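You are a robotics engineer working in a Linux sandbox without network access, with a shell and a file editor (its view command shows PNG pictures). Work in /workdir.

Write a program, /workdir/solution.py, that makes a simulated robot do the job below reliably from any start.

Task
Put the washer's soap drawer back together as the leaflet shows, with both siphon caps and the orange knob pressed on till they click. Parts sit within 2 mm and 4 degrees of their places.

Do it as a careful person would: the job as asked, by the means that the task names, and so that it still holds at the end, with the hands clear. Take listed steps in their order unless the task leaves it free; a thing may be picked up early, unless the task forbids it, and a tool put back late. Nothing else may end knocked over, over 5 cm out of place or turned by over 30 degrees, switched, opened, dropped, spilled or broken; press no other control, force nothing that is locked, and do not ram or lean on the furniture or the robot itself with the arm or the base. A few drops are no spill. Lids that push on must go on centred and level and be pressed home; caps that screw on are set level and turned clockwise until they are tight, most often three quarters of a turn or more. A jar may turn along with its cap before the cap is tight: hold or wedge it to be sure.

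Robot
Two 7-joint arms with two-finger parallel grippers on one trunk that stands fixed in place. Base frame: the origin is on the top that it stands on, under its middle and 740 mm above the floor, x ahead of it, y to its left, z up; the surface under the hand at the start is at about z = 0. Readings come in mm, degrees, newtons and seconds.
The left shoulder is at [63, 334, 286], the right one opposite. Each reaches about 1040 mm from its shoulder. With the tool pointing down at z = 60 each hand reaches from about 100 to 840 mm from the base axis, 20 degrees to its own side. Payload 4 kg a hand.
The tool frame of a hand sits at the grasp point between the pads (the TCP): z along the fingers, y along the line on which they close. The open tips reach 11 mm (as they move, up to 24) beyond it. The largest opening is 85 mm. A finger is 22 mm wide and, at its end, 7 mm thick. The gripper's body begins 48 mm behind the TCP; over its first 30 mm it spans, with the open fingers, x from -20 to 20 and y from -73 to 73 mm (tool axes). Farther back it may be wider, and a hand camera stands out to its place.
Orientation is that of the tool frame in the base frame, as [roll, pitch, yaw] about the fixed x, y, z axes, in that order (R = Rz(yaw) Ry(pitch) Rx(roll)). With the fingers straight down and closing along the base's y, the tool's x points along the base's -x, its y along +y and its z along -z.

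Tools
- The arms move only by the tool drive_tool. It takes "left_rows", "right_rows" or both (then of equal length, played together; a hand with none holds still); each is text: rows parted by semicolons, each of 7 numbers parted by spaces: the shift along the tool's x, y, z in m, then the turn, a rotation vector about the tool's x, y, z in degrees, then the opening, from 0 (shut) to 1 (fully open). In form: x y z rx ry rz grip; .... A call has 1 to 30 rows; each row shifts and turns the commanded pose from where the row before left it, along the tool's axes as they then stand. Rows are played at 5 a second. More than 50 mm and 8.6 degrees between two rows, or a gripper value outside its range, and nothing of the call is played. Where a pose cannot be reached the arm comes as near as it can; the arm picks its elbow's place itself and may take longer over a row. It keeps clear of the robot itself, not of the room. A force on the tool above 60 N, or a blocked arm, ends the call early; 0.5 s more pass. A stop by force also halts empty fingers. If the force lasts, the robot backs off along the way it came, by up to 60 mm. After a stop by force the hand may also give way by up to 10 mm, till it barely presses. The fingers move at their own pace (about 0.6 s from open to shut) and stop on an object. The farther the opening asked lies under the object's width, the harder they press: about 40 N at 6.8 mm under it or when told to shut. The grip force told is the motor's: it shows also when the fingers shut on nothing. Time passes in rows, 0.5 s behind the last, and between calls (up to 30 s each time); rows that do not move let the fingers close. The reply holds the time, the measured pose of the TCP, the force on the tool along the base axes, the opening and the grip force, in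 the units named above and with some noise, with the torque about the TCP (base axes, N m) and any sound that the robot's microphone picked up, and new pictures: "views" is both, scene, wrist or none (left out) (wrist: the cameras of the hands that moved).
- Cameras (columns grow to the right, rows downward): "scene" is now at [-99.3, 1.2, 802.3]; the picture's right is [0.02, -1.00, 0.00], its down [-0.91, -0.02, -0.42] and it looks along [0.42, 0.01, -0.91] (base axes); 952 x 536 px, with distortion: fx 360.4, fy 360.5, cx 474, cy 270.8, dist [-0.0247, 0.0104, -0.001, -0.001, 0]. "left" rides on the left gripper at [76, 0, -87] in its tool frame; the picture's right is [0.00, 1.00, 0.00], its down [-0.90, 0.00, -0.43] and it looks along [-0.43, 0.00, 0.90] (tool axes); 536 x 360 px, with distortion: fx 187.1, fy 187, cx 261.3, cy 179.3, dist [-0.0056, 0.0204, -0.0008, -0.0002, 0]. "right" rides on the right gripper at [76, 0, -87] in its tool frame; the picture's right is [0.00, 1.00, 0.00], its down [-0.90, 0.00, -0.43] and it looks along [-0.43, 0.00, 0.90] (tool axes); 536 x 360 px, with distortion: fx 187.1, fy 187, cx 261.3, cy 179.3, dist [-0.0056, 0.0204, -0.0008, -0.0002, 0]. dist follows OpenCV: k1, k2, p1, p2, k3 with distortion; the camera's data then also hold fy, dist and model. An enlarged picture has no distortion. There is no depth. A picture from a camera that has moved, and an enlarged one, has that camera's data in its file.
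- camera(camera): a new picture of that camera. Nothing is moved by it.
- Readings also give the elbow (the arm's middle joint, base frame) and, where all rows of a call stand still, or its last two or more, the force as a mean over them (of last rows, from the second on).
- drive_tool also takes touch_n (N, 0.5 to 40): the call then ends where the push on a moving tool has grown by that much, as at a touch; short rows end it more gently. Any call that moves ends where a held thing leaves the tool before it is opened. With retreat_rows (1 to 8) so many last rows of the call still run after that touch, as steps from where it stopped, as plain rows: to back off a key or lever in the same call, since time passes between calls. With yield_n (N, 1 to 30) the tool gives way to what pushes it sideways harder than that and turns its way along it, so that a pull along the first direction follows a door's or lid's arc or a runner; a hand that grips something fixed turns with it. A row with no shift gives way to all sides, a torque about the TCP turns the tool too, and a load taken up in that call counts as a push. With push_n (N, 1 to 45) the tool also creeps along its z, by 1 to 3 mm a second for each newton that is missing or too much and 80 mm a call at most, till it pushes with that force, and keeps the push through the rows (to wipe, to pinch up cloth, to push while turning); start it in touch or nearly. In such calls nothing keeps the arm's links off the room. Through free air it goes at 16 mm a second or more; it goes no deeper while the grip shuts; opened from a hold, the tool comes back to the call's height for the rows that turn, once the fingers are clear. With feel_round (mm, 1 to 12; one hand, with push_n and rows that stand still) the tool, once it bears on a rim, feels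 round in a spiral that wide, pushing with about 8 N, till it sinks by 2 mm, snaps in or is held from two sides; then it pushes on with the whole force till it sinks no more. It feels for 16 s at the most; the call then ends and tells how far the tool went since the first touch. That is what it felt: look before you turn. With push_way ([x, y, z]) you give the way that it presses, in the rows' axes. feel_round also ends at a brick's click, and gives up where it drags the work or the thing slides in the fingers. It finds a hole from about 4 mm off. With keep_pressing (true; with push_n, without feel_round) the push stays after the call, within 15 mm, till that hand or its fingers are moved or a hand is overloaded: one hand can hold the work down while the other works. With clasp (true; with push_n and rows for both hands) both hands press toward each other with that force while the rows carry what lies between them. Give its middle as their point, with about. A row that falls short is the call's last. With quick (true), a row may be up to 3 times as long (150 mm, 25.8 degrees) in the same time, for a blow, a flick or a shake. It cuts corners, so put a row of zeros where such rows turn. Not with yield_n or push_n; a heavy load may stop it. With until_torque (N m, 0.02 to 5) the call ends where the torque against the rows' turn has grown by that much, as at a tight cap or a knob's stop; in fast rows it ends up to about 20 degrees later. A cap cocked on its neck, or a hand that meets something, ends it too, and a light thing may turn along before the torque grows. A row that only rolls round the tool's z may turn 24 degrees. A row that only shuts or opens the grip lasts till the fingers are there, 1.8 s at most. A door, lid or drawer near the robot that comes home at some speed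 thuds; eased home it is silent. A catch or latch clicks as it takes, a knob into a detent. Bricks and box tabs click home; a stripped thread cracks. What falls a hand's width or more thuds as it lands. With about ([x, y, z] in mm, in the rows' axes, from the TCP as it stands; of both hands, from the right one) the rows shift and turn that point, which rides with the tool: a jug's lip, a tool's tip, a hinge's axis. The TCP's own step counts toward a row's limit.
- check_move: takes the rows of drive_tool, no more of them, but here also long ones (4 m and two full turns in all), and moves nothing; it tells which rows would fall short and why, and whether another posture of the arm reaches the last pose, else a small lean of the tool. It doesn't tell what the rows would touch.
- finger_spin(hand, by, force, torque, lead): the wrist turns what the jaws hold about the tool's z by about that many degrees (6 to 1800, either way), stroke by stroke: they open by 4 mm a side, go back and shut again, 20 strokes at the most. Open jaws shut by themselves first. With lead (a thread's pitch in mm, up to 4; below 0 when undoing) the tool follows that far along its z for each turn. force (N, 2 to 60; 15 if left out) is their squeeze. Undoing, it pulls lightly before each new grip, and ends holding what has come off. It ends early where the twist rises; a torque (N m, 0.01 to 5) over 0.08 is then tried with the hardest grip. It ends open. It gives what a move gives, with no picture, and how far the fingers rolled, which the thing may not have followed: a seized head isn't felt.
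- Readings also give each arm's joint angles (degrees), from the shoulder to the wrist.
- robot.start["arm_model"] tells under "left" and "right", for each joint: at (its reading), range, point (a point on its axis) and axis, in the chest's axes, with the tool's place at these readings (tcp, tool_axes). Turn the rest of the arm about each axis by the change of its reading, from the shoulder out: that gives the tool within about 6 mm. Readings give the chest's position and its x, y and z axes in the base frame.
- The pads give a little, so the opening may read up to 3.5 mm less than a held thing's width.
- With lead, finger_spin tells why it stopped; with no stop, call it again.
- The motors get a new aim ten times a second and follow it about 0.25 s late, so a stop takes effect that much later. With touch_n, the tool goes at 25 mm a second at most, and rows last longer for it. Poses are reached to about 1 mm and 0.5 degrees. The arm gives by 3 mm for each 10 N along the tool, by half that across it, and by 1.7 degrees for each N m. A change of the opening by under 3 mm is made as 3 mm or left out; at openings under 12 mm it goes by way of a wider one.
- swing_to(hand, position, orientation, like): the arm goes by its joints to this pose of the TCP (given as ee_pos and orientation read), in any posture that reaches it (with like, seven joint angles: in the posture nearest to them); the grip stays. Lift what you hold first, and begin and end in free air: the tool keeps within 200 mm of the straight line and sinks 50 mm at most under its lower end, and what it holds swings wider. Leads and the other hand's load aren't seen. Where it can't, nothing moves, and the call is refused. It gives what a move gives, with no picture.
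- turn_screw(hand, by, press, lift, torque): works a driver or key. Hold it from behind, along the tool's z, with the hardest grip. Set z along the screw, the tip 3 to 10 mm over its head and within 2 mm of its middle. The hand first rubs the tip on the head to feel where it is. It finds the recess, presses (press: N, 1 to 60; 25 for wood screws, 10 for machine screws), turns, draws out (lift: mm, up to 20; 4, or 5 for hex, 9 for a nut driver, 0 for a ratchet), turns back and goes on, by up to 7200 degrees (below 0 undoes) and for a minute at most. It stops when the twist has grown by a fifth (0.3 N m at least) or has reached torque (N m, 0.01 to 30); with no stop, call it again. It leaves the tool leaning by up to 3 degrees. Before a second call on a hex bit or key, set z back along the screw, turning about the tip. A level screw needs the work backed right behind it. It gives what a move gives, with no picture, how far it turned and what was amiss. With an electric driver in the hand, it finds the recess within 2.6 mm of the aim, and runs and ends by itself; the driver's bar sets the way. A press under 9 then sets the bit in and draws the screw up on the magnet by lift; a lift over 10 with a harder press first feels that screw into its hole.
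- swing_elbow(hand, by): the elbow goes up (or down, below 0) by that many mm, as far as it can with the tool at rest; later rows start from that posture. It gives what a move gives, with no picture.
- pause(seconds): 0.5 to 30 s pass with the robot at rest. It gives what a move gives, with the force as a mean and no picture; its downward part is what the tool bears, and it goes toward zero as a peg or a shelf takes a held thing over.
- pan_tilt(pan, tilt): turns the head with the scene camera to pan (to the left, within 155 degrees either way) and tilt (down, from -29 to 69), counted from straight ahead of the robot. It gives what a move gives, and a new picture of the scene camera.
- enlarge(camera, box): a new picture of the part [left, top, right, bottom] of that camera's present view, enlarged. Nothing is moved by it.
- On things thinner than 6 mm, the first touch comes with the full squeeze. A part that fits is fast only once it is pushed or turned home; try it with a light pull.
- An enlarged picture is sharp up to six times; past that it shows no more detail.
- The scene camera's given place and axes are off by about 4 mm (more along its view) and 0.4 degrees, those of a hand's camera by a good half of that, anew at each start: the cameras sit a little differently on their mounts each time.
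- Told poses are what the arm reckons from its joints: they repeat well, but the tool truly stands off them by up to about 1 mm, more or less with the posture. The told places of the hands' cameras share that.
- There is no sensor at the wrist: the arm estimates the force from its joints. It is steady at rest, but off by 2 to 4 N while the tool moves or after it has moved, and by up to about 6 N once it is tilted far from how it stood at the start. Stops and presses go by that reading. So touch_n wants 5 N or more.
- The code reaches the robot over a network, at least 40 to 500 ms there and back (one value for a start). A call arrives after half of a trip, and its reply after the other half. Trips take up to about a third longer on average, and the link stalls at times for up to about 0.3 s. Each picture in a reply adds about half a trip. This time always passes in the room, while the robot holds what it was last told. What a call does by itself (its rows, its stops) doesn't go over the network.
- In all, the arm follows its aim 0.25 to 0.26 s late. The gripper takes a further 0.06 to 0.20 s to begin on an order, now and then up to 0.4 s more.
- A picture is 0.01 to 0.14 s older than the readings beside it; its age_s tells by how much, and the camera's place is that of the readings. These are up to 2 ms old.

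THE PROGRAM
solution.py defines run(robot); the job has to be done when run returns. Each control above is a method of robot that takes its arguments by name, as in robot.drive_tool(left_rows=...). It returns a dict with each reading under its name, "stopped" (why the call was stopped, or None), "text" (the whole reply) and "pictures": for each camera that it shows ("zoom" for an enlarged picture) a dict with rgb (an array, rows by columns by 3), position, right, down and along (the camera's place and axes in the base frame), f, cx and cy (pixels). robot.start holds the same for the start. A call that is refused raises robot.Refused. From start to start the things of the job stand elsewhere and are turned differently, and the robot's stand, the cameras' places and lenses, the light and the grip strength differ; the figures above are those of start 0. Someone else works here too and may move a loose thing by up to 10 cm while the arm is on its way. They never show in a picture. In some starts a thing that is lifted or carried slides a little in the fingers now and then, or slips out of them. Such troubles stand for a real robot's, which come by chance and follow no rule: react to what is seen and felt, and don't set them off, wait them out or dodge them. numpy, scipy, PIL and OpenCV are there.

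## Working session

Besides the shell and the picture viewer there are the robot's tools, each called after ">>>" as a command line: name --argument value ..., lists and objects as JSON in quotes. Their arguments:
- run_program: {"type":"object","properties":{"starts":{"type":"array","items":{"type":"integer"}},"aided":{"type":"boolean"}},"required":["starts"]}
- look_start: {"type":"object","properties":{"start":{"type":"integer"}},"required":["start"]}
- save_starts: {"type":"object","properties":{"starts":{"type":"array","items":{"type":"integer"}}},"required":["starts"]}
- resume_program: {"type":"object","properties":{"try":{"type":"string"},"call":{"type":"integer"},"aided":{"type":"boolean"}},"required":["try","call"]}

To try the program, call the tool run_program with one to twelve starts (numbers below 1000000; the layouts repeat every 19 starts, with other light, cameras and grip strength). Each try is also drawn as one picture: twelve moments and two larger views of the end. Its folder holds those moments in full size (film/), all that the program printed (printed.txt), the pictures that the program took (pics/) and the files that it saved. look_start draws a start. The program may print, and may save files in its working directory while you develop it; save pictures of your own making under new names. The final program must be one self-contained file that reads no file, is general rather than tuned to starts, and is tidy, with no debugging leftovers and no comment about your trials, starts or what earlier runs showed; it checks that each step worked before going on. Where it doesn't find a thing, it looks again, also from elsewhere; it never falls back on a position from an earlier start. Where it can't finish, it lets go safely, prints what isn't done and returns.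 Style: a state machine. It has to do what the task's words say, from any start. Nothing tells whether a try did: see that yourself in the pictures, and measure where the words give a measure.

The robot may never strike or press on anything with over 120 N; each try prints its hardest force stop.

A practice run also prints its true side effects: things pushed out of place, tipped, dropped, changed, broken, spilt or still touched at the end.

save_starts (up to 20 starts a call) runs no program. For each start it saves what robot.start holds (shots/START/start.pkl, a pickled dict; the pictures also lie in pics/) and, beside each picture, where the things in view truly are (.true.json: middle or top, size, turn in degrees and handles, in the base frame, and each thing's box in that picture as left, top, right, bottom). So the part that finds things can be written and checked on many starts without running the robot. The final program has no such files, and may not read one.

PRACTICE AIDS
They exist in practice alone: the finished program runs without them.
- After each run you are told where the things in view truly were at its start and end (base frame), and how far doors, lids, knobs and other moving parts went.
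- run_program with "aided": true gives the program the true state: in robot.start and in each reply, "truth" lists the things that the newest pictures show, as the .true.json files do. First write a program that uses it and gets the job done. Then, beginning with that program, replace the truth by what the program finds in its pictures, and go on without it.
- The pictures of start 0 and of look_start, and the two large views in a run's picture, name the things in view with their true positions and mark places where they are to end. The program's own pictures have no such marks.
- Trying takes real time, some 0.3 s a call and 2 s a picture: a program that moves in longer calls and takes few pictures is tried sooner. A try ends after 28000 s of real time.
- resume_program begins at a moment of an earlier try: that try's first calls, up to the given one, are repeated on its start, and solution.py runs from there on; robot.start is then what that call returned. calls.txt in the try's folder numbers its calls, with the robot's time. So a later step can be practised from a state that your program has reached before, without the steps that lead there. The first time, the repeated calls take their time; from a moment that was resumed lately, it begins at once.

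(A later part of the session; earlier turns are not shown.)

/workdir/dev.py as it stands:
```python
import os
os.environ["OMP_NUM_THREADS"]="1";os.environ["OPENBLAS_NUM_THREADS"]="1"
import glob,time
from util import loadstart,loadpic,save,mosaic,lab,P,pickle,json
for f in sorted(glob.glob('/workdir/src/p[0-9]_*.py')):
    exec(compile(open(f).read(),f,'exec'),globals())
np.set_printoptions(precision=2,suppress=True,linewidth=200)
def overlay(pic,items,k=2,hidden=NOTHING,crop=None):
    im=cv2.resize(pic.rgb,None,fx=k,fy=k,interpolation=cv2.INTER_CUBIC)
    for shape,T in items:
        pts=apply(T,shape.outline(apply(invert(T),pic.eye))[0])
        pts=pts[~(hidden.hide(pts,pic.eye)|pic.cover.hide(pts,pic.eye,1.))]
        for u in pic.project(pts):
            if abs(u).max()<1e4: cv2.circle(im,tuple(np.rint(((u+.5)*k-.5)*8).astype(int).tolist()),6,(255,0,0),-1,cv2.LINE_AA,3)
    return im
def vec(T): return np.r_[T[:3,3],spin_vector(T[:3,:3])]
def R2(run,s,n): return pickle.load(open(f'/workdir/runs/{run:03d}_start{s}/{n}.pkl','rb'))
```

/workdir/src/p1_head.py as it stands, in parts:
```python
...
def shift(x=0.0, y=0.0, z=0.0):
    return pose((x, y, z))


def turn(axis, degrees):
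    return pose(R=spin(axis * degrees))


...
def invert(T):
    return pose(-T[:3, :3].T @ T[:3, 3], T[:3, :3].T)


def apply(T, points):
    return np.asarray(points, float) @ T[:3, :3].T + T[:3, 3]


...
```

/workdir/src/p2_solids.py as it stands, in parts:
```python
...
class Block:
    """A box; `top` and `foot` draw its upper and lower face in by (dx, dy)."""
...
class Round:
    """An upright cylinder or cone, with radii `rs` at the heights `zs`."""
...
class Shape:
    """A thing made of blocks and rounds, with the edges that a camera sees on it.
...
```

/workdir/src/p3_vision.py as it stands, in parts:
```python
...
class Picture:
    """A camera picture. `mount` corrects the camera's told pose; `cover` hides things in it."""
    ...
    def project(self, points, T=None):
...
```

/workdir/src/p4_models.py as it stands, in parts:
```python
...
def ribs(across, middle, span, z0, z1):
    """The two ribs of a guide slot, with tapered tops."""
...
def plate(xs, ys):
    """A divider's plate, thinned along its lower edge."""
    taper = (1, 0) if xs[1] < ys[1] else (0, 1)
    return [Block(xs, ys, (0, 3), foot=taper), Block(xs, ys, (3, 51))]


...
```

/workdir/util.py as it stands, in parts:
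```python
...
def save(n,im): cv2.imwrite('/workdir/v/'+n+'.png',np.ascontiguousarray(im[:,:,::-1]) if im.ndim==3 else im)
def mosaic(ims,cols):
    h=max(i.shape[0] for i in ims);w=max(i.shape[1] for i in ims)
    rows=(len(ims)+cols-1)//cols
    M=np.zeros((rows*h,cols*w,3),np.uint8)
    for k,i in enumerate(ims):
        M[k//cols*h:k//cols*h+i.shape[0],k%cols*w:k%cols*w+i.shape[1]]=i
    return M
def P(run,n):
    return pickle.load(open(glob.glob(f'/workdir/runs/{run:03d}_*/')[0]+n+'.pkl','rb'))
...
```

View /workdir/v/a.png

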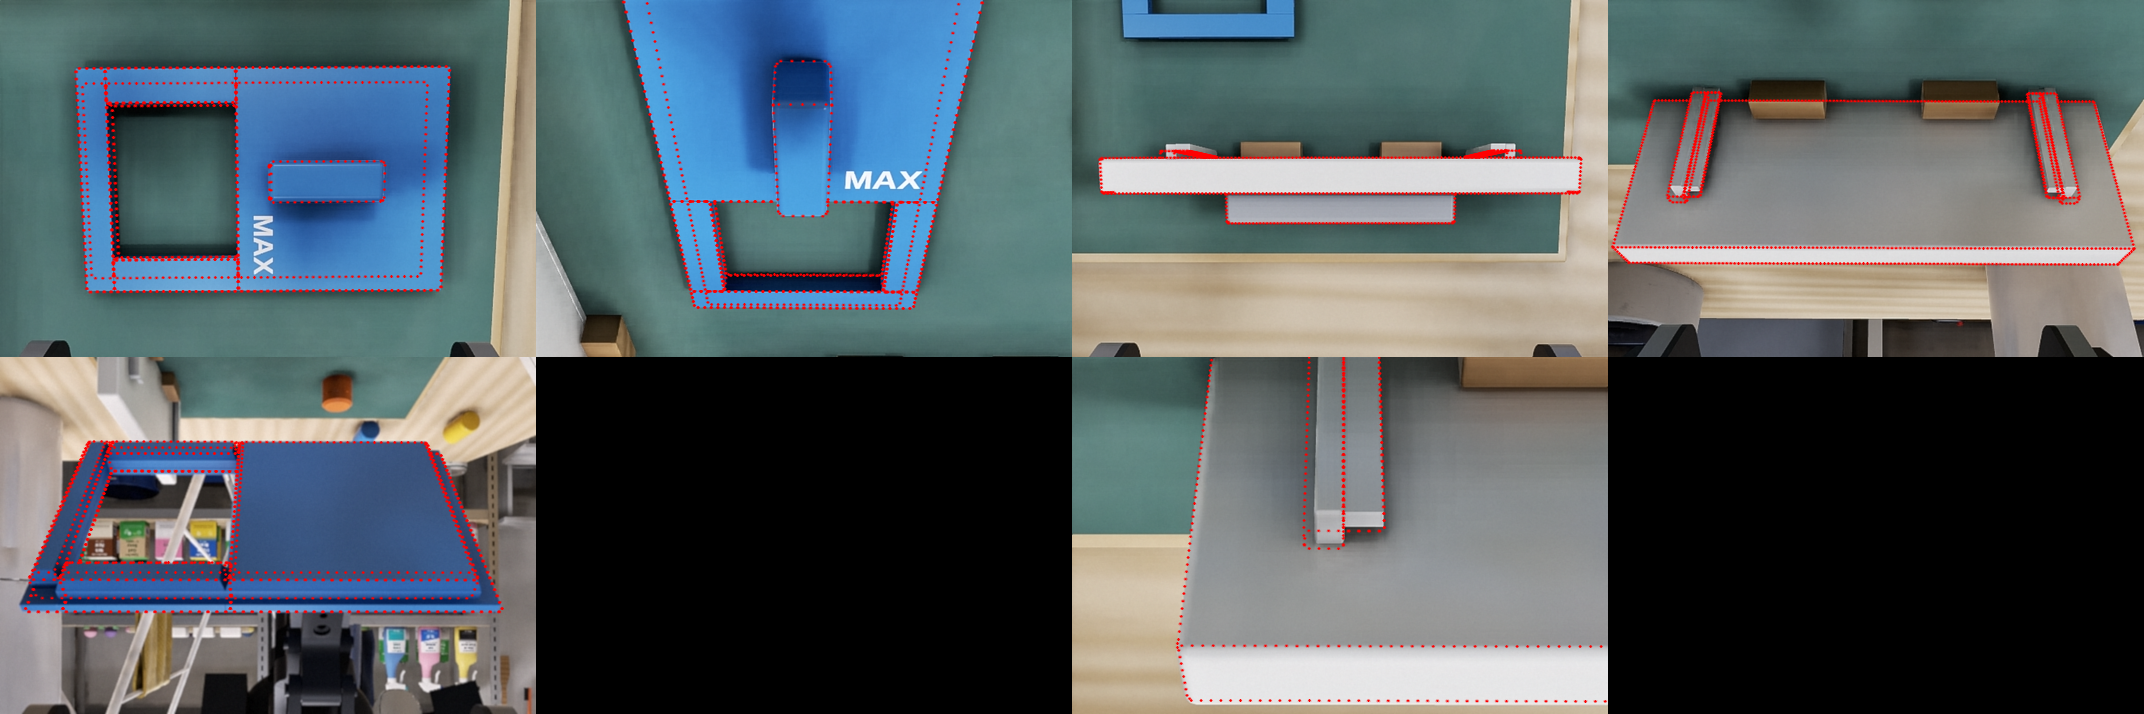

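```bash
cd /workdir; cat >> dev.py <<'EOF'
def prof(p,T,a,b,w=(0,0,0),thr=4):
    a=np.array(a,float);b=np.array(b,float);n=int(np.linalg.norm(b-a)/0.05)
    Xs=np.linspace(a,b,n);v=0
    for k in np.linspace(-1,1,7):
        uv=p.project(apply(T,Xs+k*np.array(w)));v=v+np.stack([ndimage.map_coordinates(p.rgb[...,c].astype(float),[uv[:,1],uv[:,0]],order=3) for c in range(3)],1)/7
    px=np.linalg.norm(uv[-1]-uv[0])/n
    g=ndimage.gaussian_filter1d(v,0.4/px,axis=0,order=1)/px;m=np.linalg.norm(g,axis=1)/1.73
    k=int(np.argmax(abs(b-a)))
    return ' '.join('%.1f(%+d)'%(Xs[i][k],m[i]*np.sign(g[i].sum())) for i in range(1,n-1) if m[i]>thr and m[i]>=m[i-1] and m[i]>m[i+1])
def truth(s,name):
    return [t for t in json.load(open(f'/workdir/shots/{s}/pics/000_scene.true.json'))['things'] if t['name']==name][0]
EOF
cat > m7.py <<'EOF'
from dev import *
M,Ts=pickle.load(open('v/tubviews.pkl','rb'))
panel=Shape([Block((-7,7),(-95,95),(0,72),fillet=1.5)])
T0=shift(223.4,-201,10)
top,back,hook=[Picture(P(*n),M) for n in((5,'front_top'),(5,'front_back'),(6,'hook'))]
Tt,Tb,Th=[Fit(panel,T0,[p],(1,1,.7,.1,.1,.1),3).T for p in(top,back,hook)]
print(vec(Tt),vec(Tb),vec(Th))
for z in (46,48,50):
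  print('z',z)
  print(' top y',prof(top,Tt,(13,55,z),(13,85,z)),'|',prof(top,Tt,(13,-85,z),(13,-55,z)))
  print(' top y web',prof(top,Tt,(9.5,55,z),(9.5,85,z)))
  print(' top x',prof(top,Tt,(0,68,z),(25,68,z),(0,1,0)))
  print(' back x',prof(back,Tb,(0,68,z),(25,68,z),(0,1,0)),'|',prof(back,Tb,(0,73,z),(25,73,z),(0,.5,0)))
  print(' hook x',prof(hook,Th,(0,68,z),(25,68,z),(0,1,0)),'|',prof(hook,Th,(0,73,z),(25,73,z),(0,.5,0)))
  print(' hook y',prof(hook,Th,(12.5,55,z),(12.5,85,z)))
print('hook foot',prof(back,Tb,(14,70,-10),(14,70,12),(0,2,0)))
for z in (40,50,56):print('handle',z,prof(top,Tt,(-30,0,z),(-5,0,z),(0,20,0)),'|',prof(top,Tt,(-14,-60,z),(-14,60,z),(2,0,0),8))
p=Picture(P(5,'s_front'))
Tf=Fit(panel,T0,[p],(5,5,5,.1,.1,.3),8).T;print(vec(Tf))
print('scene handle',prof(p,Tf,(-7,0,5),(-7,0,70),(0,20,0)),'|',prof(p,Tf,(-19,0,5),(-19,0,70),(0,20,0)))
print(prof(p,Tf,(-19,-60,33),(-19,60,33),thr=3))
im1=overlay(p,[(panel,Tf)],1)
# cover
d=P(6,'cov_under');p=Picture(d)
T=d['T']@invert(shift(383,-135,45)@DOWN)@shift(362,-135,9)
pl=Shape([Block((-69,69),(-42,42),(6,9)),Block((-10,61),(-36.5,36.5),(0,6),foot=(1.5,1.5))])
Tc=Fit(pl,T,[p],(5,5,5,2,2,2),10).T;print(vec(invert(T)@Tc))
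for z,y in((2,-36.5),(2,36.5),(3,36.5),(0,35),(0,0),(7.5,42)):print('cov',z,y,prof(p,Tc,(-75,y,z),(75,y,z)))
for y in(36.5,42):print('covz',y,prof(p,Tc,(30,y,-5),(30,y,15),(10,0,0)))
print('covy',prof(p,Tc,(30,-50,0),(30,50,0),(10,0,0)))
save('a',mosaic([im1,overlay(p,[(pl,Tc)],2)],2))
EOF
python3 m7.py
```

```text
[ 223.99 -201.06    9.59    0.      0.     -0.01] [ 222.9  -200.45   10.22    0.08    0.08    0.03] [ 223.98 -200.88    9.69    0.01    0.01    0.01]
z 46
 top y 60.4(+8) 61.7(+30) 63.1(+15) 65.7(+32) 66.4(-5) 72.3(+4) 75.4(+8) 76.2(-98) 77.2(+7) | -77.4(-14) -76.6(+96) -75.9(-22) -75.3(+4) -72.7(-17) -72.0(+20) -71.4(-4) -66.6(+4) -65.9(-58) -65.1(+5) -63.6(-5) -62.0(-17) -60.4(-5) -59.7(+4)
 top y web 56.4(+9) 58.4(-4) 60.0(-7) 63.1(+7) 65.8(-5) 69.0(+4) 70.5(+8) 71.0(-6) 71.8(+63) 72.6(-7) 75.3(+10) 76.3(-100) 77.1(+4)
 top x 6.4(-11) 6.9(+12) 7.6(-91) 8.4(+14) 10.7(+50) 11.5(-8) 13.2(+8) 13.9(-86) 14.8(+5)
 back x 0.5(-5) 1.3(-6) 3.6(-9) 5.0(+58) 5.9(-10) 6.7(+15) 8.2(-26) 9.3(+6) | 0.5(-5) 1.3(-8) 2.5(+5) 4.9(+75) 5.9(-18) 6.9(+13) 8.1(-40) 9.3(+14) 10.9(-4) 18.7(-17)
 hook x 2.1(-10) 3.6(-4) 5.1(-5) 5.5(+88) 6.0(-10) 8.8(-30) | 0.8(-8) 1.4(-10) 1.8(+33) 2.5(+4) 8.2(+5) 9.1(-19)
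 hook y 64.3(-7) 64.6(+36) 70.9(+11) 74.8(+5) 75.0(+5) 75.3(-42) 75.6(+7)
z 48
 top y 61.2(+22) 62.5(+27) 64.0(+5) 65.1(+31) 65.8(-5) 71.7(+4) 74.7(+8) 75.6(-101) 76.5(+7) | -76.8(-14) -76.0(+96) -75.3(-23) -74.7(+4) -72.1(-17) -71.5(+19) -70.9(-4) -65.4(-56) -64.6(+4) -63.1(-9) -61.5(-14)
 top y web 55.9(+8) 59.5(-7) 60.9(-6) 62.5(+7) 65.3(-4) 66.4(-5) 68.5(+5) 69.9(+8) 70.4(-6) 71.2(+62) 72.0(-7) 74.7(+10) 75.6(-101) 76.4(+5)
 top x 6.3(-11) 6.8(+12) 7.5(-90) 8.3(+14) 10.6(+52) 11.3(-8) 13.1(+8) 13.8(-86) 14.7(+5)
 back x 1.3(-5) 3.1(-6) 4.5(-5) 6.6(-14) 7.9(+92) 8.9(-26) 9.8(+14) 11.1(-40) 12.2(+9) | 1.8(-7) 4.3(+41) 7.5(+9) 9.9(+6) 11.5(-35) 12.9(+4) 18.1(-13)
 hook x 2.6(-4) 4.1(-10) 5.5(-4) 7.0(-5) 7.5(+89) 7.9(-10) 10.7(-31) | 2.8(-8) 3.4(-10) 3.8(+34) 4.5(+4) 10.1(+5) 11.0(-19)
 hook y 62.7(-4) 63.3(-4) 63.8(-4) 64.3(-6) 64.6(+41) 64.9(-5) 70.9(+10) 71.2(-5) 74.7(+6) 75.0(+12) 75.3(-51) 75.5(+7)
z 50
 top y 59.4(-4) 60.7(+14) 62.0(+32) 63.4(+10) 64.6(+33) 65.3(-5) 70.0(+4) 70.6(-5) 74.1(+8) 74.9(-102) 75.8(+6) | -76.2(-13) -75.4(+96) -74.6(-22) -74.1(+4) -71.6(-16) -70.9(+19) -70.3(-5) -64.9(-56) -63.5(-4) -62.6(-11) -62.1(-11) -61.1(-9) -59.7(+4) -58.1(-4)
 top y web 55.4(+7) 56.6(+5) 58.9(-6) 60.4(-8) 62.0(+6) 66.0(-8) 67.9(+5) 69.3(+8) 69.8(-5) 70.6(+62) 71.4(-7) 74.0(+10) 75.0(-101) 75.8(+5)
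 top x 6.2(-11) 6.7(+12) 7.4(-89) 8.2(+14) 10.4(+57) 11.2(-8) 12.9(+8) 13.6(-86) 14.5(+6)
 back x 2.7(-4) 4.6(-6) 6.3(-6) 7.6(-6) 9.6(-17) 10.9(+101) 11.9(-28) 12.8(+15) 14.1(-41) 15.2(+9) | 4.4(-5) 6.0(-6) 7.0(+38) 9.7(+5) 13.4(+6) 14.4(-40) 15.8(+5) 19.0(-13)
 hook x 4.7(-4) 6.1(-11) 7.5(-5) 9.0(-5) 9.4(+91) 9.8(-10) 12.6(-31) 13.0(+4) | 4.9(-9) 5.4(-10) 5.8(+35) 6.5(+4) 12.0(+5) 12.9(-19)
 hook y 63.3(-5) 64.0(-4) 64.3(-6) 64.6(+65) 64.9(-6) 65.1(+4) 70.7(-9) 71.0(+17) 75.3(-45)
hook foot -3.2(-4) -0.9(-11) -0.1(-8) 1.0(+11) 2.3(+5) 3.8(+5)
handle 40 -22.0(-7) -21.1(+81) -20.4(-7) -11.4(-5) -9.9(-9) -8.6(-30) -7.6(+99) -6.8(-6) | -52.1(+60) -51.1(+18) -50.3(-9) 50.7(-15) 51.7(-49)
handle 50 -21.3(-7) -20.4(+81) -19.7(-7) -18.1(-4) -11.0(-5) -9.6(-8) -8.4(-30) -7.4(+99) -6.6(-6) | -50.1(+59) -49.1(+18) -48.3(-9) 48.6(-14) 49.6(-49)
handle 56 -20.8(-7) -20.0(+81) -19.2(-7) -10.8(-5) -9.4(-9) -8.2(-30) -7.3(+99) -6.5(-6) | -48.9(+58) -47.9(+18) -47.2(-9) 47.3(-14) 48.3(-50)
[ 220.41 -202.93    3.59   -0.06   -0.15    0.04]
scene handle 5.8(+28) 13.5(+14) 20.2(-6) 44.3(-6) 47.6(-21) 49.3(+19) 51.5(+14) 58.5(-4) 63.4(+9) | 15.9(-4) 33.8(+37) 35.7(-4) 36.1(-4) 38.2(+29) 45.6(+15) 52.0(-7)
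-44.2(-5) -43.5(+46) -31.8(-3) -30.6(-3) -29.3(-4) -27.8(-5) -27.2(-3) -26.6(-3) -14.6(-10) -12.2(-9) -9.1(+3) 24.5(+7) 25.4(+4) 53.0(+7) 53.9(-22) 55.5(-20) 57.2(+3) 57.9(+3)
[-0.08  3.29 -4.37  1.03 -0.12 -0.06]
cov 2 -36.5 -73.9(+4) -65.6(-51) -60.0(-17) -58.6(+47) -56.8(-53) -11.5(-15) -10.6(+51) -8.9(-46) 62.3(+51) 73.3(+4)
cov 2 36.5 -74.7(+157) -70.0(-5) -68.1(-6) -67.2(+6) -66.4(-24) -58.0(+11) -11.4(-30) -9.1(+33) 63.0(-17) 66.6(+15) 67.2(-31) 67.8(+31) 68.9(+8)
cov 3 36.5 -70.6(-4) -67.7(+9) -66.9(-41) -65.1(-4) -58.6(+18) -11.1(-32) -9.5(+34) 63.5(-17) 67.2(+11) 67.7(-13) 68.2(+13) 69.2(+7)
cov 0 35 -74.4(+158) -65.4(-38) -58.9(-24) -56.9(+23) -11.4(-21) -8.6(+17) 61.9(-14) 65.5(+23) 66.1(-10) 67.0(-29) 67.6(+27) 68.7(+7)
cov 0 0 -66.9(+7) -66.0(-48) -65.1(+10) -59.1(-5) -56.0(+7) -52.9(-19) -49.0(-5) -48.1(-4) -47.5(-5) -38.0(+4) -35.7(+7) -25.5(+57) -23.1(+4) -22.4(+5) -21.4(-66) -10.2(+59) -9.3(-24) -8.4(-23) 61.5(-6) 65.5(-18) 66.8(-6) 67.8(+6) 74.8(+9)
cov 7.5 42 -74.9(+134) -68.9(-21) -10.3(-9) -9.8(+9) 69.4(-16)
covz 36.5 1.4(+12) 6.0(+8) 9.2(-19) 11.9(+37) 14.7(-10)
covz 42 -4.2(+12) 0.2(+8) 1.5(-7) 3.3(-19) 5.8(+38) 9.1(-32) 10.4(+17)
covy -49.6(-4) -37.2(+4) -35.2(-33) 37.8(+14) 42.2(+10) 43.5(-10) 45.0(-26) 47.3(+52) 49.7(-26)
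```

View /workdir/v/a.png

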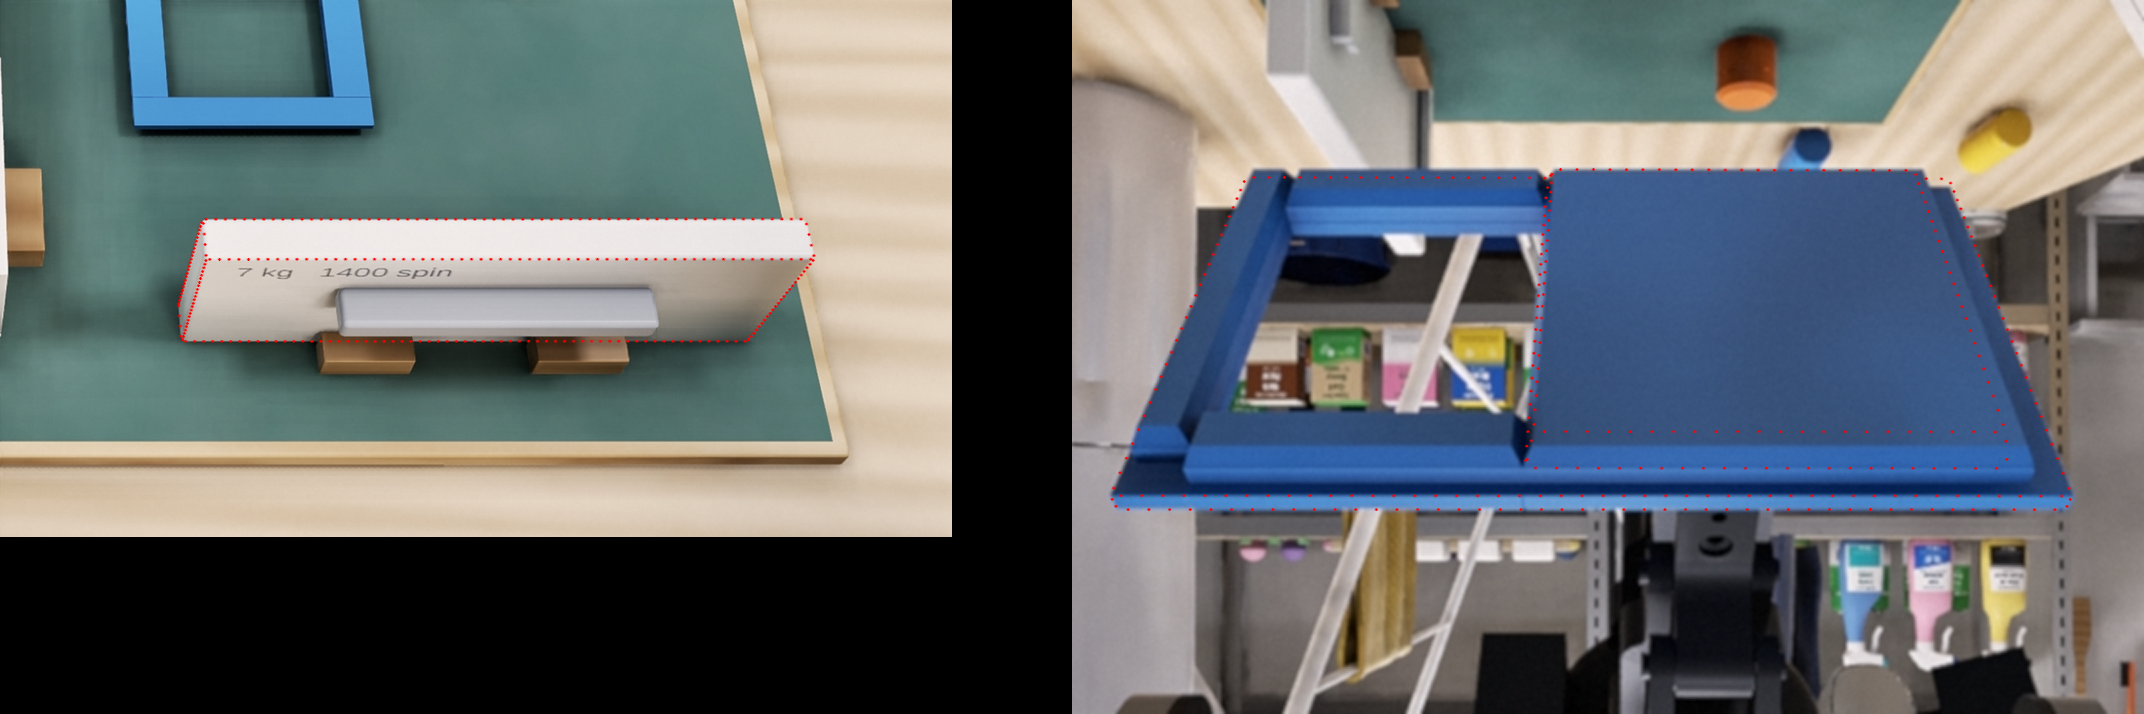

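```bash
cd /workdir; cat > m8.py <<'EOF'
from dev import *
M,Ts=pickle.load(open('v/tubviews.pkl','rb'))
E=shift(-1.1,-.85,1.3)
ims=[]
p=Picture(P(5,'cap_top'),M)
for c in((424,-358),):
  best=None
  for yaw in range(0,360,10):
    T=E@shift(*c,10.5)@turn(Z,yaw)@turn(Y,90)@shift(0,0,-19.5)
    f=Fit(CAP,T,[p],(2,2,.3,1,1,5),4)
    if best is None or f.support>best.support:best=f
T=best.T;print('cap',best.support,vec(T),T[:3,2]);ims.append(overlay(p,[(CAP,T)],1))
e=apply(invert(T),p.eye);a=np.arctan2(e[1],e[0]);T=T@turn(Z,np.degrees(a))
print(prof(p,T,(10.5,0,-3),(10.5,0,42)));print(prof(p,T,(0.6,-13,15),(0.6,13,15),(0,0,5)));print(prof(p,T,(.6,10.2,-3),(.6,10.2,42)));print(prof(p,T,(.6,-13,38.8),(.6,13,38.8)))
p=Picture(P(5,'knob_obl'),M)
f=Fit(KNOB,E@shift(377,-236,9),[p],(2,2,.3,.2,.2,.01),4);T=f.T;print('knob',f.support,vec(T));ims.append(overlay(p,[(KNOB,T)],1))
e=apply(invert(T),p.eye);a=np.arctan2(e[1],e[0]);T=T@turn(Z,np.degrees(a))
print(prof(p,T,(12.5,0,-3),(12.5,0,25)));print(prof(p,T,(0,-15,22),(0,15,22)));print(prof(p,T,(-15,0,22),(15,0,22)))
SLOT_X=30
LONG=Shape(plate((-106,106),(-2,2))+ribs('x',30,(-7,7),0,51))
for n in((5,'long_top'),(5,'long_obl'),(6,'lrib'),(6,'lrib2'),(5,'long_rib')):
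    p=Picture(P(*n));f=Fit(LONG,shift(320,215,9),[p],(3,3,3,.3,.3,.3),6);T=f.T;print(n,f.support,vec(T))
    if n[1] in('long_obl','lrib'):ims.append(overlay(p,[(LONG,T)],1))
    if n[1]=='long_top':print(prof(p,T,(-112,0,51),(112,0,51)),'|',prof(p,T,(20,5,51),(40,5,51)),'| rack',prof(p,T,(-100,8,12),(100,8,12),thr=12),'|',prof(p,T,(75,-20,12),(75,20,12),thr=10))
    if n[1]=='long_obl':
        for s in(-1,1):print(prof(p,T,(-112,2*s,.5),(112,2*s,.5),thr=3))
        print('rack',prof(p,T,(75,-14,-5),(75,-14,25),thr=8),prof(p,T,(75,14,-5),(75,14,25),thr=8))
    if 'rib' in n[1]:
        for s in(-1,1):print(prof(p,T,(20,7*s,30),(40,7*s,30),(0,0,5),2),'|',prof(p,T,(26,7*s,40),(26,7*s,56),thr=2),'|',prof(p,T,(26,7*s,-5),(26,7*s,10),thr=2))
for n in('gate_obl','gate_top'):
    p=Picture(P(5,n));f=Fit(GATE,shift(265,325,9),[p],(3,3,3,.3,.3,.3),6);T=f.T;print(n,f.support,vec(T));ims.append(overlay(p,[(GATE,T)],1))
    print(prof(p,T,(0,-45,65),(0,45,65)),'|',prof(p,T,(0,-45,51),(0,45,51)),'| rack',prof(p,T,(8,-45,12),(8,45,12),thr=10),prof(p,T,(-20,0,12),(20,0,12),thr=10))
    if n=='gate_obl':
        for s in(-1,1):print(prof(p,T,(14*s,0,-5),(14*s,0,25),thr=8),'|',prof(p,T,(2*s,0,5),(2*s,0,50),thr=8))
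save('a',mosaic(ims,3))
EOF
python3 m8.py
```

```text
cap 0.8734027525182465 [ 421.08 -377.01   11.73  -66.45   70.87   66.64] [0.06 1.   0.  ]
-0.4(-34) -0.1(+34) 0.2(-6) 30.8(+5) 31.1(-57) 31.4(+58) 31.6(-6) 37.4(-25) 38.4(-22) 39.0(+4)
-10.6(+14) -10.3(-19) 10.2(+17) 10.5(-13) 11.3(+5)
-0.4(+7) -0.1(-31) 31.5(-52) 31.8(+51) 32.0(-7) 37.8(+21) 38.1(-9)
-9.7(+5) -9.3(-17) 0.4(-4) 8.6(+7) 9.1(+12) 9.4(-13) 9.7(+4) 10.3(+5) 10.8(+5)
knob 0.9399830574258257 [ 375.54 -236.37   10.53    0.01    0.19   -0.  ]
-0.3(-26) 0.1(+21) 13.4(+46) 13.8(-46) 19.5(-5) 19.9(+48) 20.2(-5) 23.5(+13)
-12.0(+35) 10.5(-19) 12.0(-30)
-10.5(+40) 10.6(-13) 14.6(+5) 14.9(-27)
(5, 'long_top') 0.9703003279434432 [321.02 216.33  16.73   0.37  -0.05  -0.12]
-109.1(-4) -105.9(-27) -105.0(+30) 105.1(-30) 106.0(+40) 109.3(-23) 111.6(+4) | 22.0(+7) 23.6(+19) 25.4(+20) 26.8(-48) 31.6(+18) 33.1(+27) 34.6(-48) | rack -83.1(+15) 28.4(+17) 30.3(+15) 32.2(-35) 37.8(+17) 39.5(+18) 41.8(-37) 67.1(+15) 83.1(-15) | -14.6(+35) -2.9(+46) 2.3(-48) 13.9(-19)
(5, 'long_obl') 0.7997338161957409 [320.99 210.76  13.35   0.17   0.25   0.05]
-107.7(-6) -105.9(-6) -105.0(-5) -89.3(+34) -75.5(+4) -72.1(-24) -67.4(+4) 1.0(-3) 24.6(+34) 25.6(-13) 28.8(-27) 32.5(+29) 36.8(-25) 42.7(+3) 67.3(+20) 70.8(-3) 72.0(+15) 72.9(-6) 76.0(+3) 89.4(-24) 104.2(+7) 105.7(+7) 106.4(+7) 107.5(+5) 109.2(+3)
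-108.4(-7) -94.3(-3) -92.8(-3) -90.1(+31) -87.4(-3) -78.5(+3) -76.1(+3) -72.9(-41) -69.3(+10) -66.7(+3) -63.1(+4) -60.0(+4) -56.6(+3) -52.1(+3) 21.0(-3) 25.0(+26) 26.1(-10) 27.0(+3) 29.5(-32) 32.9(+22) 37.6(-27) 42.5(+4) 69.0(+11) 70.4(-4) 72.7(+28) 83.4(-3) 90.3(-24) 96.2(+3) 99.1(+3) 108.4(+5)
rack 13.7(+19) 23.9(-8) -4.2(+8) -1.8(-11)
(6, 'lrib') 0.815334248100421 [321.3  217.08  10.12   0.2    0.18  -0.08]
24.2(+15) 27.6(-31) 32.2(+34) 35.6(-28) 36.2(+2) 36.4(+2) | 41.5(+2) 46.6(-2) 50.9(+41) 51.4(-2) 54.7(-2) 55.1(+3) | -2.3(-3) -1.9(-2) -1.4(-3) 0.5(+21)
23.5(+15) 27.2(-31) 32.3(+35) 36.0(-29) 36.6(+2) | 44.3(+2) 45.2(+15) 45.9(+3) 46.2(+4) 46.8(+8) 47.4(+8) 49.1(-2) 51.2(-48) 51.8(+3) 52.5(+2) 54.9(-85) | -1.4(-2) 5.1(+2)
(6, 'lrib2') 0.9040506926554893 [321.37 213.12  11.17   0.07   0.11  -0.07]
24.0(-2) 24.4(+15) 27.6(-30) 32.2(+31) 35.5(-25) | 40.6(+2) 47.4(-2) 47.7(+2) 50.9(+37) 51.4(-2) 52.1(-2) 52.8(-2) 55.4(-4) 55.8(+4) | 
23.8(+13) 27.4(-32) 32.3(+35) 32.8(-3) 36.1(-26) | 40.2(+2) 43.3(+30) 43.9(+2) 47.1(+2) 48.2(-4) 48.6(+2) 51.1(-45) 51.6(+2) | 2.8(+79) 3.1(-2)
(5, 'long_rib') 0.918025757442772 [320.98 216.24  15.93  -0.    -0.04  -0.11]
22.8(+12) 23.3(+12) 25.2(-11) 28.1(-2) 31.6(+21) 32.6(+5) 33.8(-17) 34.4(-5) 34.9(+5) 35.4(-15) | 41.8(+20) 52.3(-20) | 
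22.8(+18) 23.1(+17) 25.3(-12) 27.7(-8) 31.5(+32) 32.5(+4) 33.8(-19) 34.4(-5) 34.9(+4) 35.5(-24) | 41.7(+27) 53.2(-31) | 
gate_obl 0.6309659669991462 [270.3  326.11  14.39  -0.07   0.15  -0.09]
-15.7(-23) 15.8(+26) | -39.0(+15) -19.8(-4) -19.3(-4) -18.9(-4) -18.1(-4) -16.6(-4) -15.8(-5) 15.9(+8) 16.5(+5) 17.2(+4) 39.1(-20) | rack -37.5(-15) -30.2(+39) 30.2(-37) 37.6(+21) -12.9(+39) -11.2(-35) -1.1(+29) 0.2(-21) 1.1(+20) 12.3(-36)
-4.8(-12) -3.9(+20) -2.3(-28) 9.1(+37) 10.8(-42) 22.3(+44) 24.1(-53) | 8.6(-19) 9.6(+19) 11.1(-27) 21.7(+36) 23.3(-41) 33.9(+43) 35.6(-52) 47.3(-11) 48.0(+11)
14.0(+34) | 13.1(-19) 14.0(+20) 15.5(-27) 25.8(+37) 27.4(-42) 37.8(+44) 39.4(-53)
gate_top 0.7644171578817799 [265.34 326.19  15.88   0.01  -0.13  -0.05]
-24.7(+15) -16.0(+29) 15.9(+15) 23.8(-30) | -39.2(+28) -18.5(-4) 25.3(+4) 26.3(+4) 39.2(-30) | rack -30.2(+35) 30.1(-42) -15.3(+30) -10.7(-20) -4.1(+33) -3.0(-35) -1.5(+26) -0.3(-39) 2.7(+12) 13.5(-26)
```

View /workdir/v/a.png

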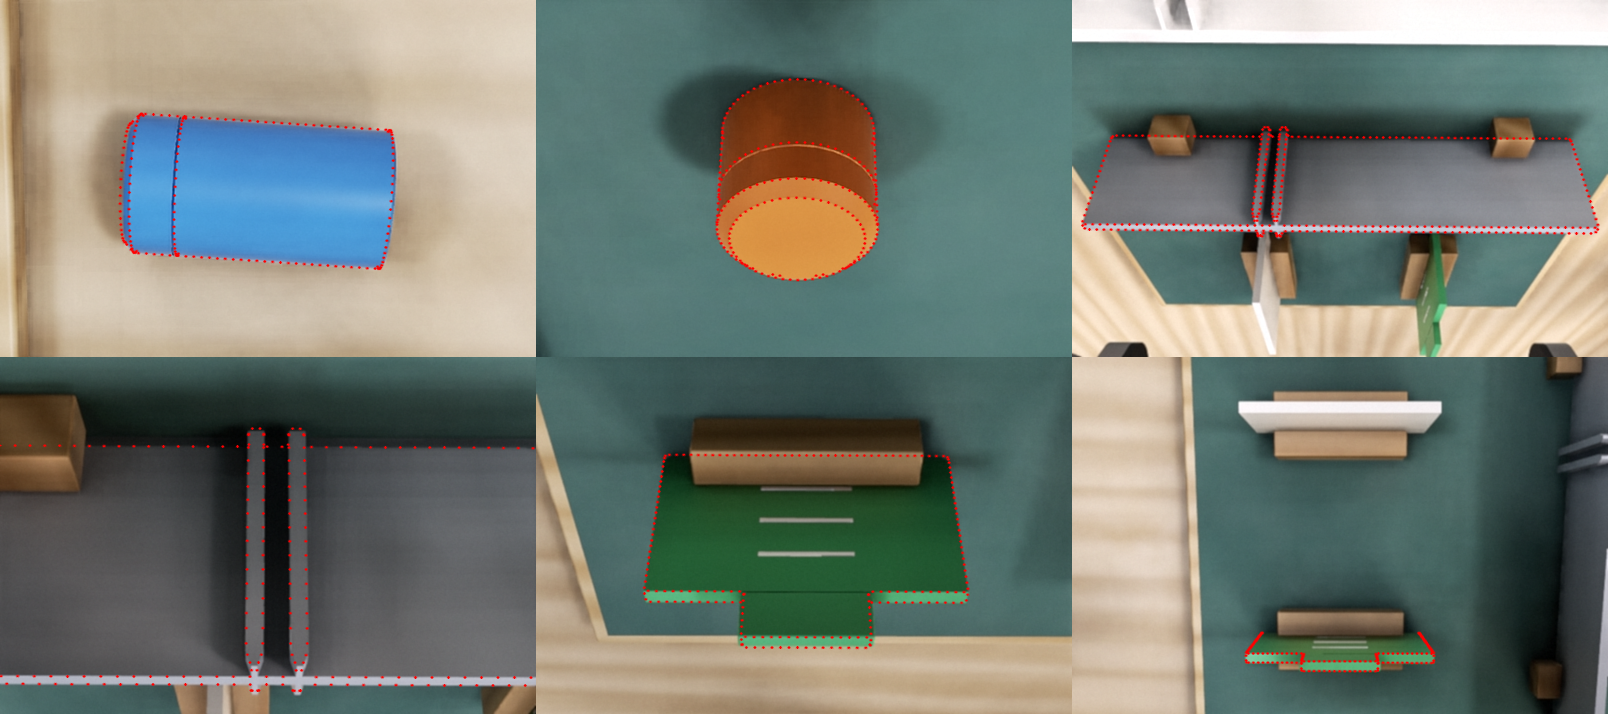

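```bash
cd /workdir; cat > src/p4_models.py <<'EOF'


# ------------------------------------------------- the drawer and its board
# The tub's frame lies on the table under the middle of the tub; x points to its
# rear, y to its left. A part's frame lies at the foot of its body and has the
# tub's axes when the part is in its place.

BOARD_TOP, TUB_FLOOR, TUB_RIM = 9.0, 12.0, 64.0
SLOT_X = 30.0
YELLOW_POST, BLUE_POST, KNOB_POST = (69, -42), (-12, -42), (74, 42)
SIDES = (-1, 1)


def ribs(across, middle, span, z0, z1):
    """The two ribs of a guide slot, with tapered tops."""
    bodies = []
    for side in SIDES:
        width = (middle + side * 2.4, middle + side * 5.5)
        xs, ys, taper = (width, span, (1, 0)) if across == "x" else (span, width, (0, 1))
        bodies += [Block(xs, ys, (z0, z1 - 3)), Block(xs, ys, (z1 - 3, z1), top=taper)]
    return bodies


def post(centre, shoulder, top):
    return [Round(centre, (9.5, 9.5), (TUB_FLOOR, shoulder)),
            Round(centre, (5, 5), (shoulder, top - 1.5)),
            Round(centre, (5, 3.5), (top - 1.5, top))]


def plate(xs, ys):
    """A divider's plate, thinned along its lower edge."""
    return [Block(xs, ys, (0, 3), foot=(1.2, 1.2)), Block(xs, ys, (3, 51))]


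def thimble(radius, height, chamfer, groove):
    """A cap or knob: open at its foot, with a groove and a chamfer at its top."""
    return Shape([Round((0, 0), (radius, radius), (0, height - chamfer)),
                  Round((0, 0), (radius, radius - chamfer), (height - chamfer, height))],
                 rings=[(0, 0, groove, radius), (0, 0, 0, 5.5)], spacing=1.2)


TUB_BODIES = ([Block((-110, 110), (-85, 85), (BOARD_TOP, TUB_FLOOR)),
               Block((-132, -110), (-76, 76), (BOARD_TOP, TUB_FLOOR)),
               Block((-114, -110), (-60, 60), (TUB_FLOOR, 55)),
               Block((-117, -114), (-70, 70), (TUB_FLOOR, 55)),
               Block((-117, -114), (-70, 70), (55, 58), top=(0.8, 2.5))]
              + [Block((-110, 110), (81.9 * s, 85 * s), (TUB_FLOOR, TUB_RIM)) for s in SIDES]
              + [Block((106.9 * s, 110 * s), (-81.9, 81.9), (TUB_FLOOR, TUB_RIM)) for s in SIDES]
              + [b for s in SIDES for b in ribs("y", 0, (101 * s, 106.9 * s), TUB_FLOOR, 63)]
              + [b for s in SIDES for b in ribs("x", SLOT_X, (76 * s, 81.9 * s), TUB_FLOOR, 63)]
              + post(YELLOW_POST, 16, 45) + post(BLUE_POST, 16, 45) + post(KNOB_POST, 48, 60))
CLEATS = ([Block(xs, (-50, 50), (BOARD_TOP, 23)) for xs in ((-143, -133), (110.5, 120.5))]
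          + [Block(xs, (85.5 * s, 95.5 * s), (BOARD_TOP, 23)) for xs in ((-90, -60), (60, 90)) for s in SIDES])
RACKS = ([Block((x - 8, x + 8), (175 + 2.7 * s, 175 + 14 * s), (BOARD_TOP, 21)) for x in (-85, 65) for s in SIDES]
         + [Block((x + 2.7 * s, x + 13.5 * s), (255, 315), (BOARD_TOP, 21)) for x in (-65, 35) for s in SIDES]
         + [Block((-104.5 + 7.7 * s, -104.5 + 18.5 * s), (y - 15, y + 15), (BOARD_TOP, 21))
            for y in (-275, -205) for s in SIDES])
BOARD_BODIES = [Block((-150, 130), (-360, 360), (0, 8)), Block((-146, 126), (-356, 356), (8, BOARD_TOP))]

TUB = Shape(TUB_BODIES, spacing=4.0)
STATION = Shape(TUB_BODIES + BOARD_BODIES + CLEATS + RACKS, spacing=6.0)
CAP = thimble(10.4, 38.8, 1.5, 31.2)
KNOB = thimble(12.4, 22, 2.0, 13.6)
LONG = Shape(plate((-106, 106), (-2, 2)) + ribs("x", SLOT_X, (-7, 7), 0, 51))
SHORT = Shape(plate((-2, 2), (-39, 39)), spacing=2.0)
GATE = Shape(plate((-2, 2), (-39, 39)) + [Block((-2, 2), (-16, 16), (51, 65))], spacing=2.0)
COVER = Shape([Block((-10, 69), (-42, 42), (6, 9)), Block((-69, -58), (-42, 42), (6, 9)),
               Block((-10, 63), (-38.5, 38.5), (0, 6), foot=(1, 1)), Block((-66.5, -58), (-35, 35), (0, 6), foot=(1, 1)),
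               Block((2, 42), (-7, 7), (9, 27), fillet=1.5)]
              + [Block((-58, -10), (29.5 * s, 42 * s), (6, 9)) for s in SIDES]
              + [Block((-58, -10), (29.5 * s, 38.5 * s), (0, 6), foot=(1, 1)) for s in SIDES], spacing=2.5)
FRONT = Shape([Block((-7, 7), (-95, 95), (0, 72), fillet=1.5), Block((-20.5, -7), (-50, 50), (38, 50), fillet=1.5)]
              + [Block((7, 13.6), (70.8 * s, 75 * s), (0, 50)) for s in SIDES]
              + [Block((10.6, 13.6), (64.7 * s, 70.8 * s), (0, 50)) for s in SIDES])
EOF
cat > m9.py <<'EOF'
from dev import *
s=3
c=np.array(truth(s,'green work board')['centre']);T0=shift(c[0]+10,c[1],0)
ps=[Picture(R2(7,s,n)) for n in('s_r','s_l')]
t=time.time();f=Fit(STATION,T0,ps,(5,5,6,.4,.4,.5),10);print(f.support,vec(f.T),time.time()-t)
T=f.T
l=Picture(R2(7,s,'left1'));r=Picture(R2(7,s,'right0'))
fl=Fit(TUB,T0,[l],(5,5,6,.4,.4,.5),10);fr=Fit(TUB,T0,[r],(5,5,6,.4,.4,.5),10)
save('a',mosaic([overlay(p,[(STATION,T)],1) for p in ps]+[overlay(l,[(STATION,fl.T)],1),overlay(r,[(STATION,fr.T)],1)],2))
EOF
python3 m9.py
```

```text
0.7677751222311956 [280.89  32.85   1.26  -0.45  -0.21  -0.16] 0.3354182243347168
```

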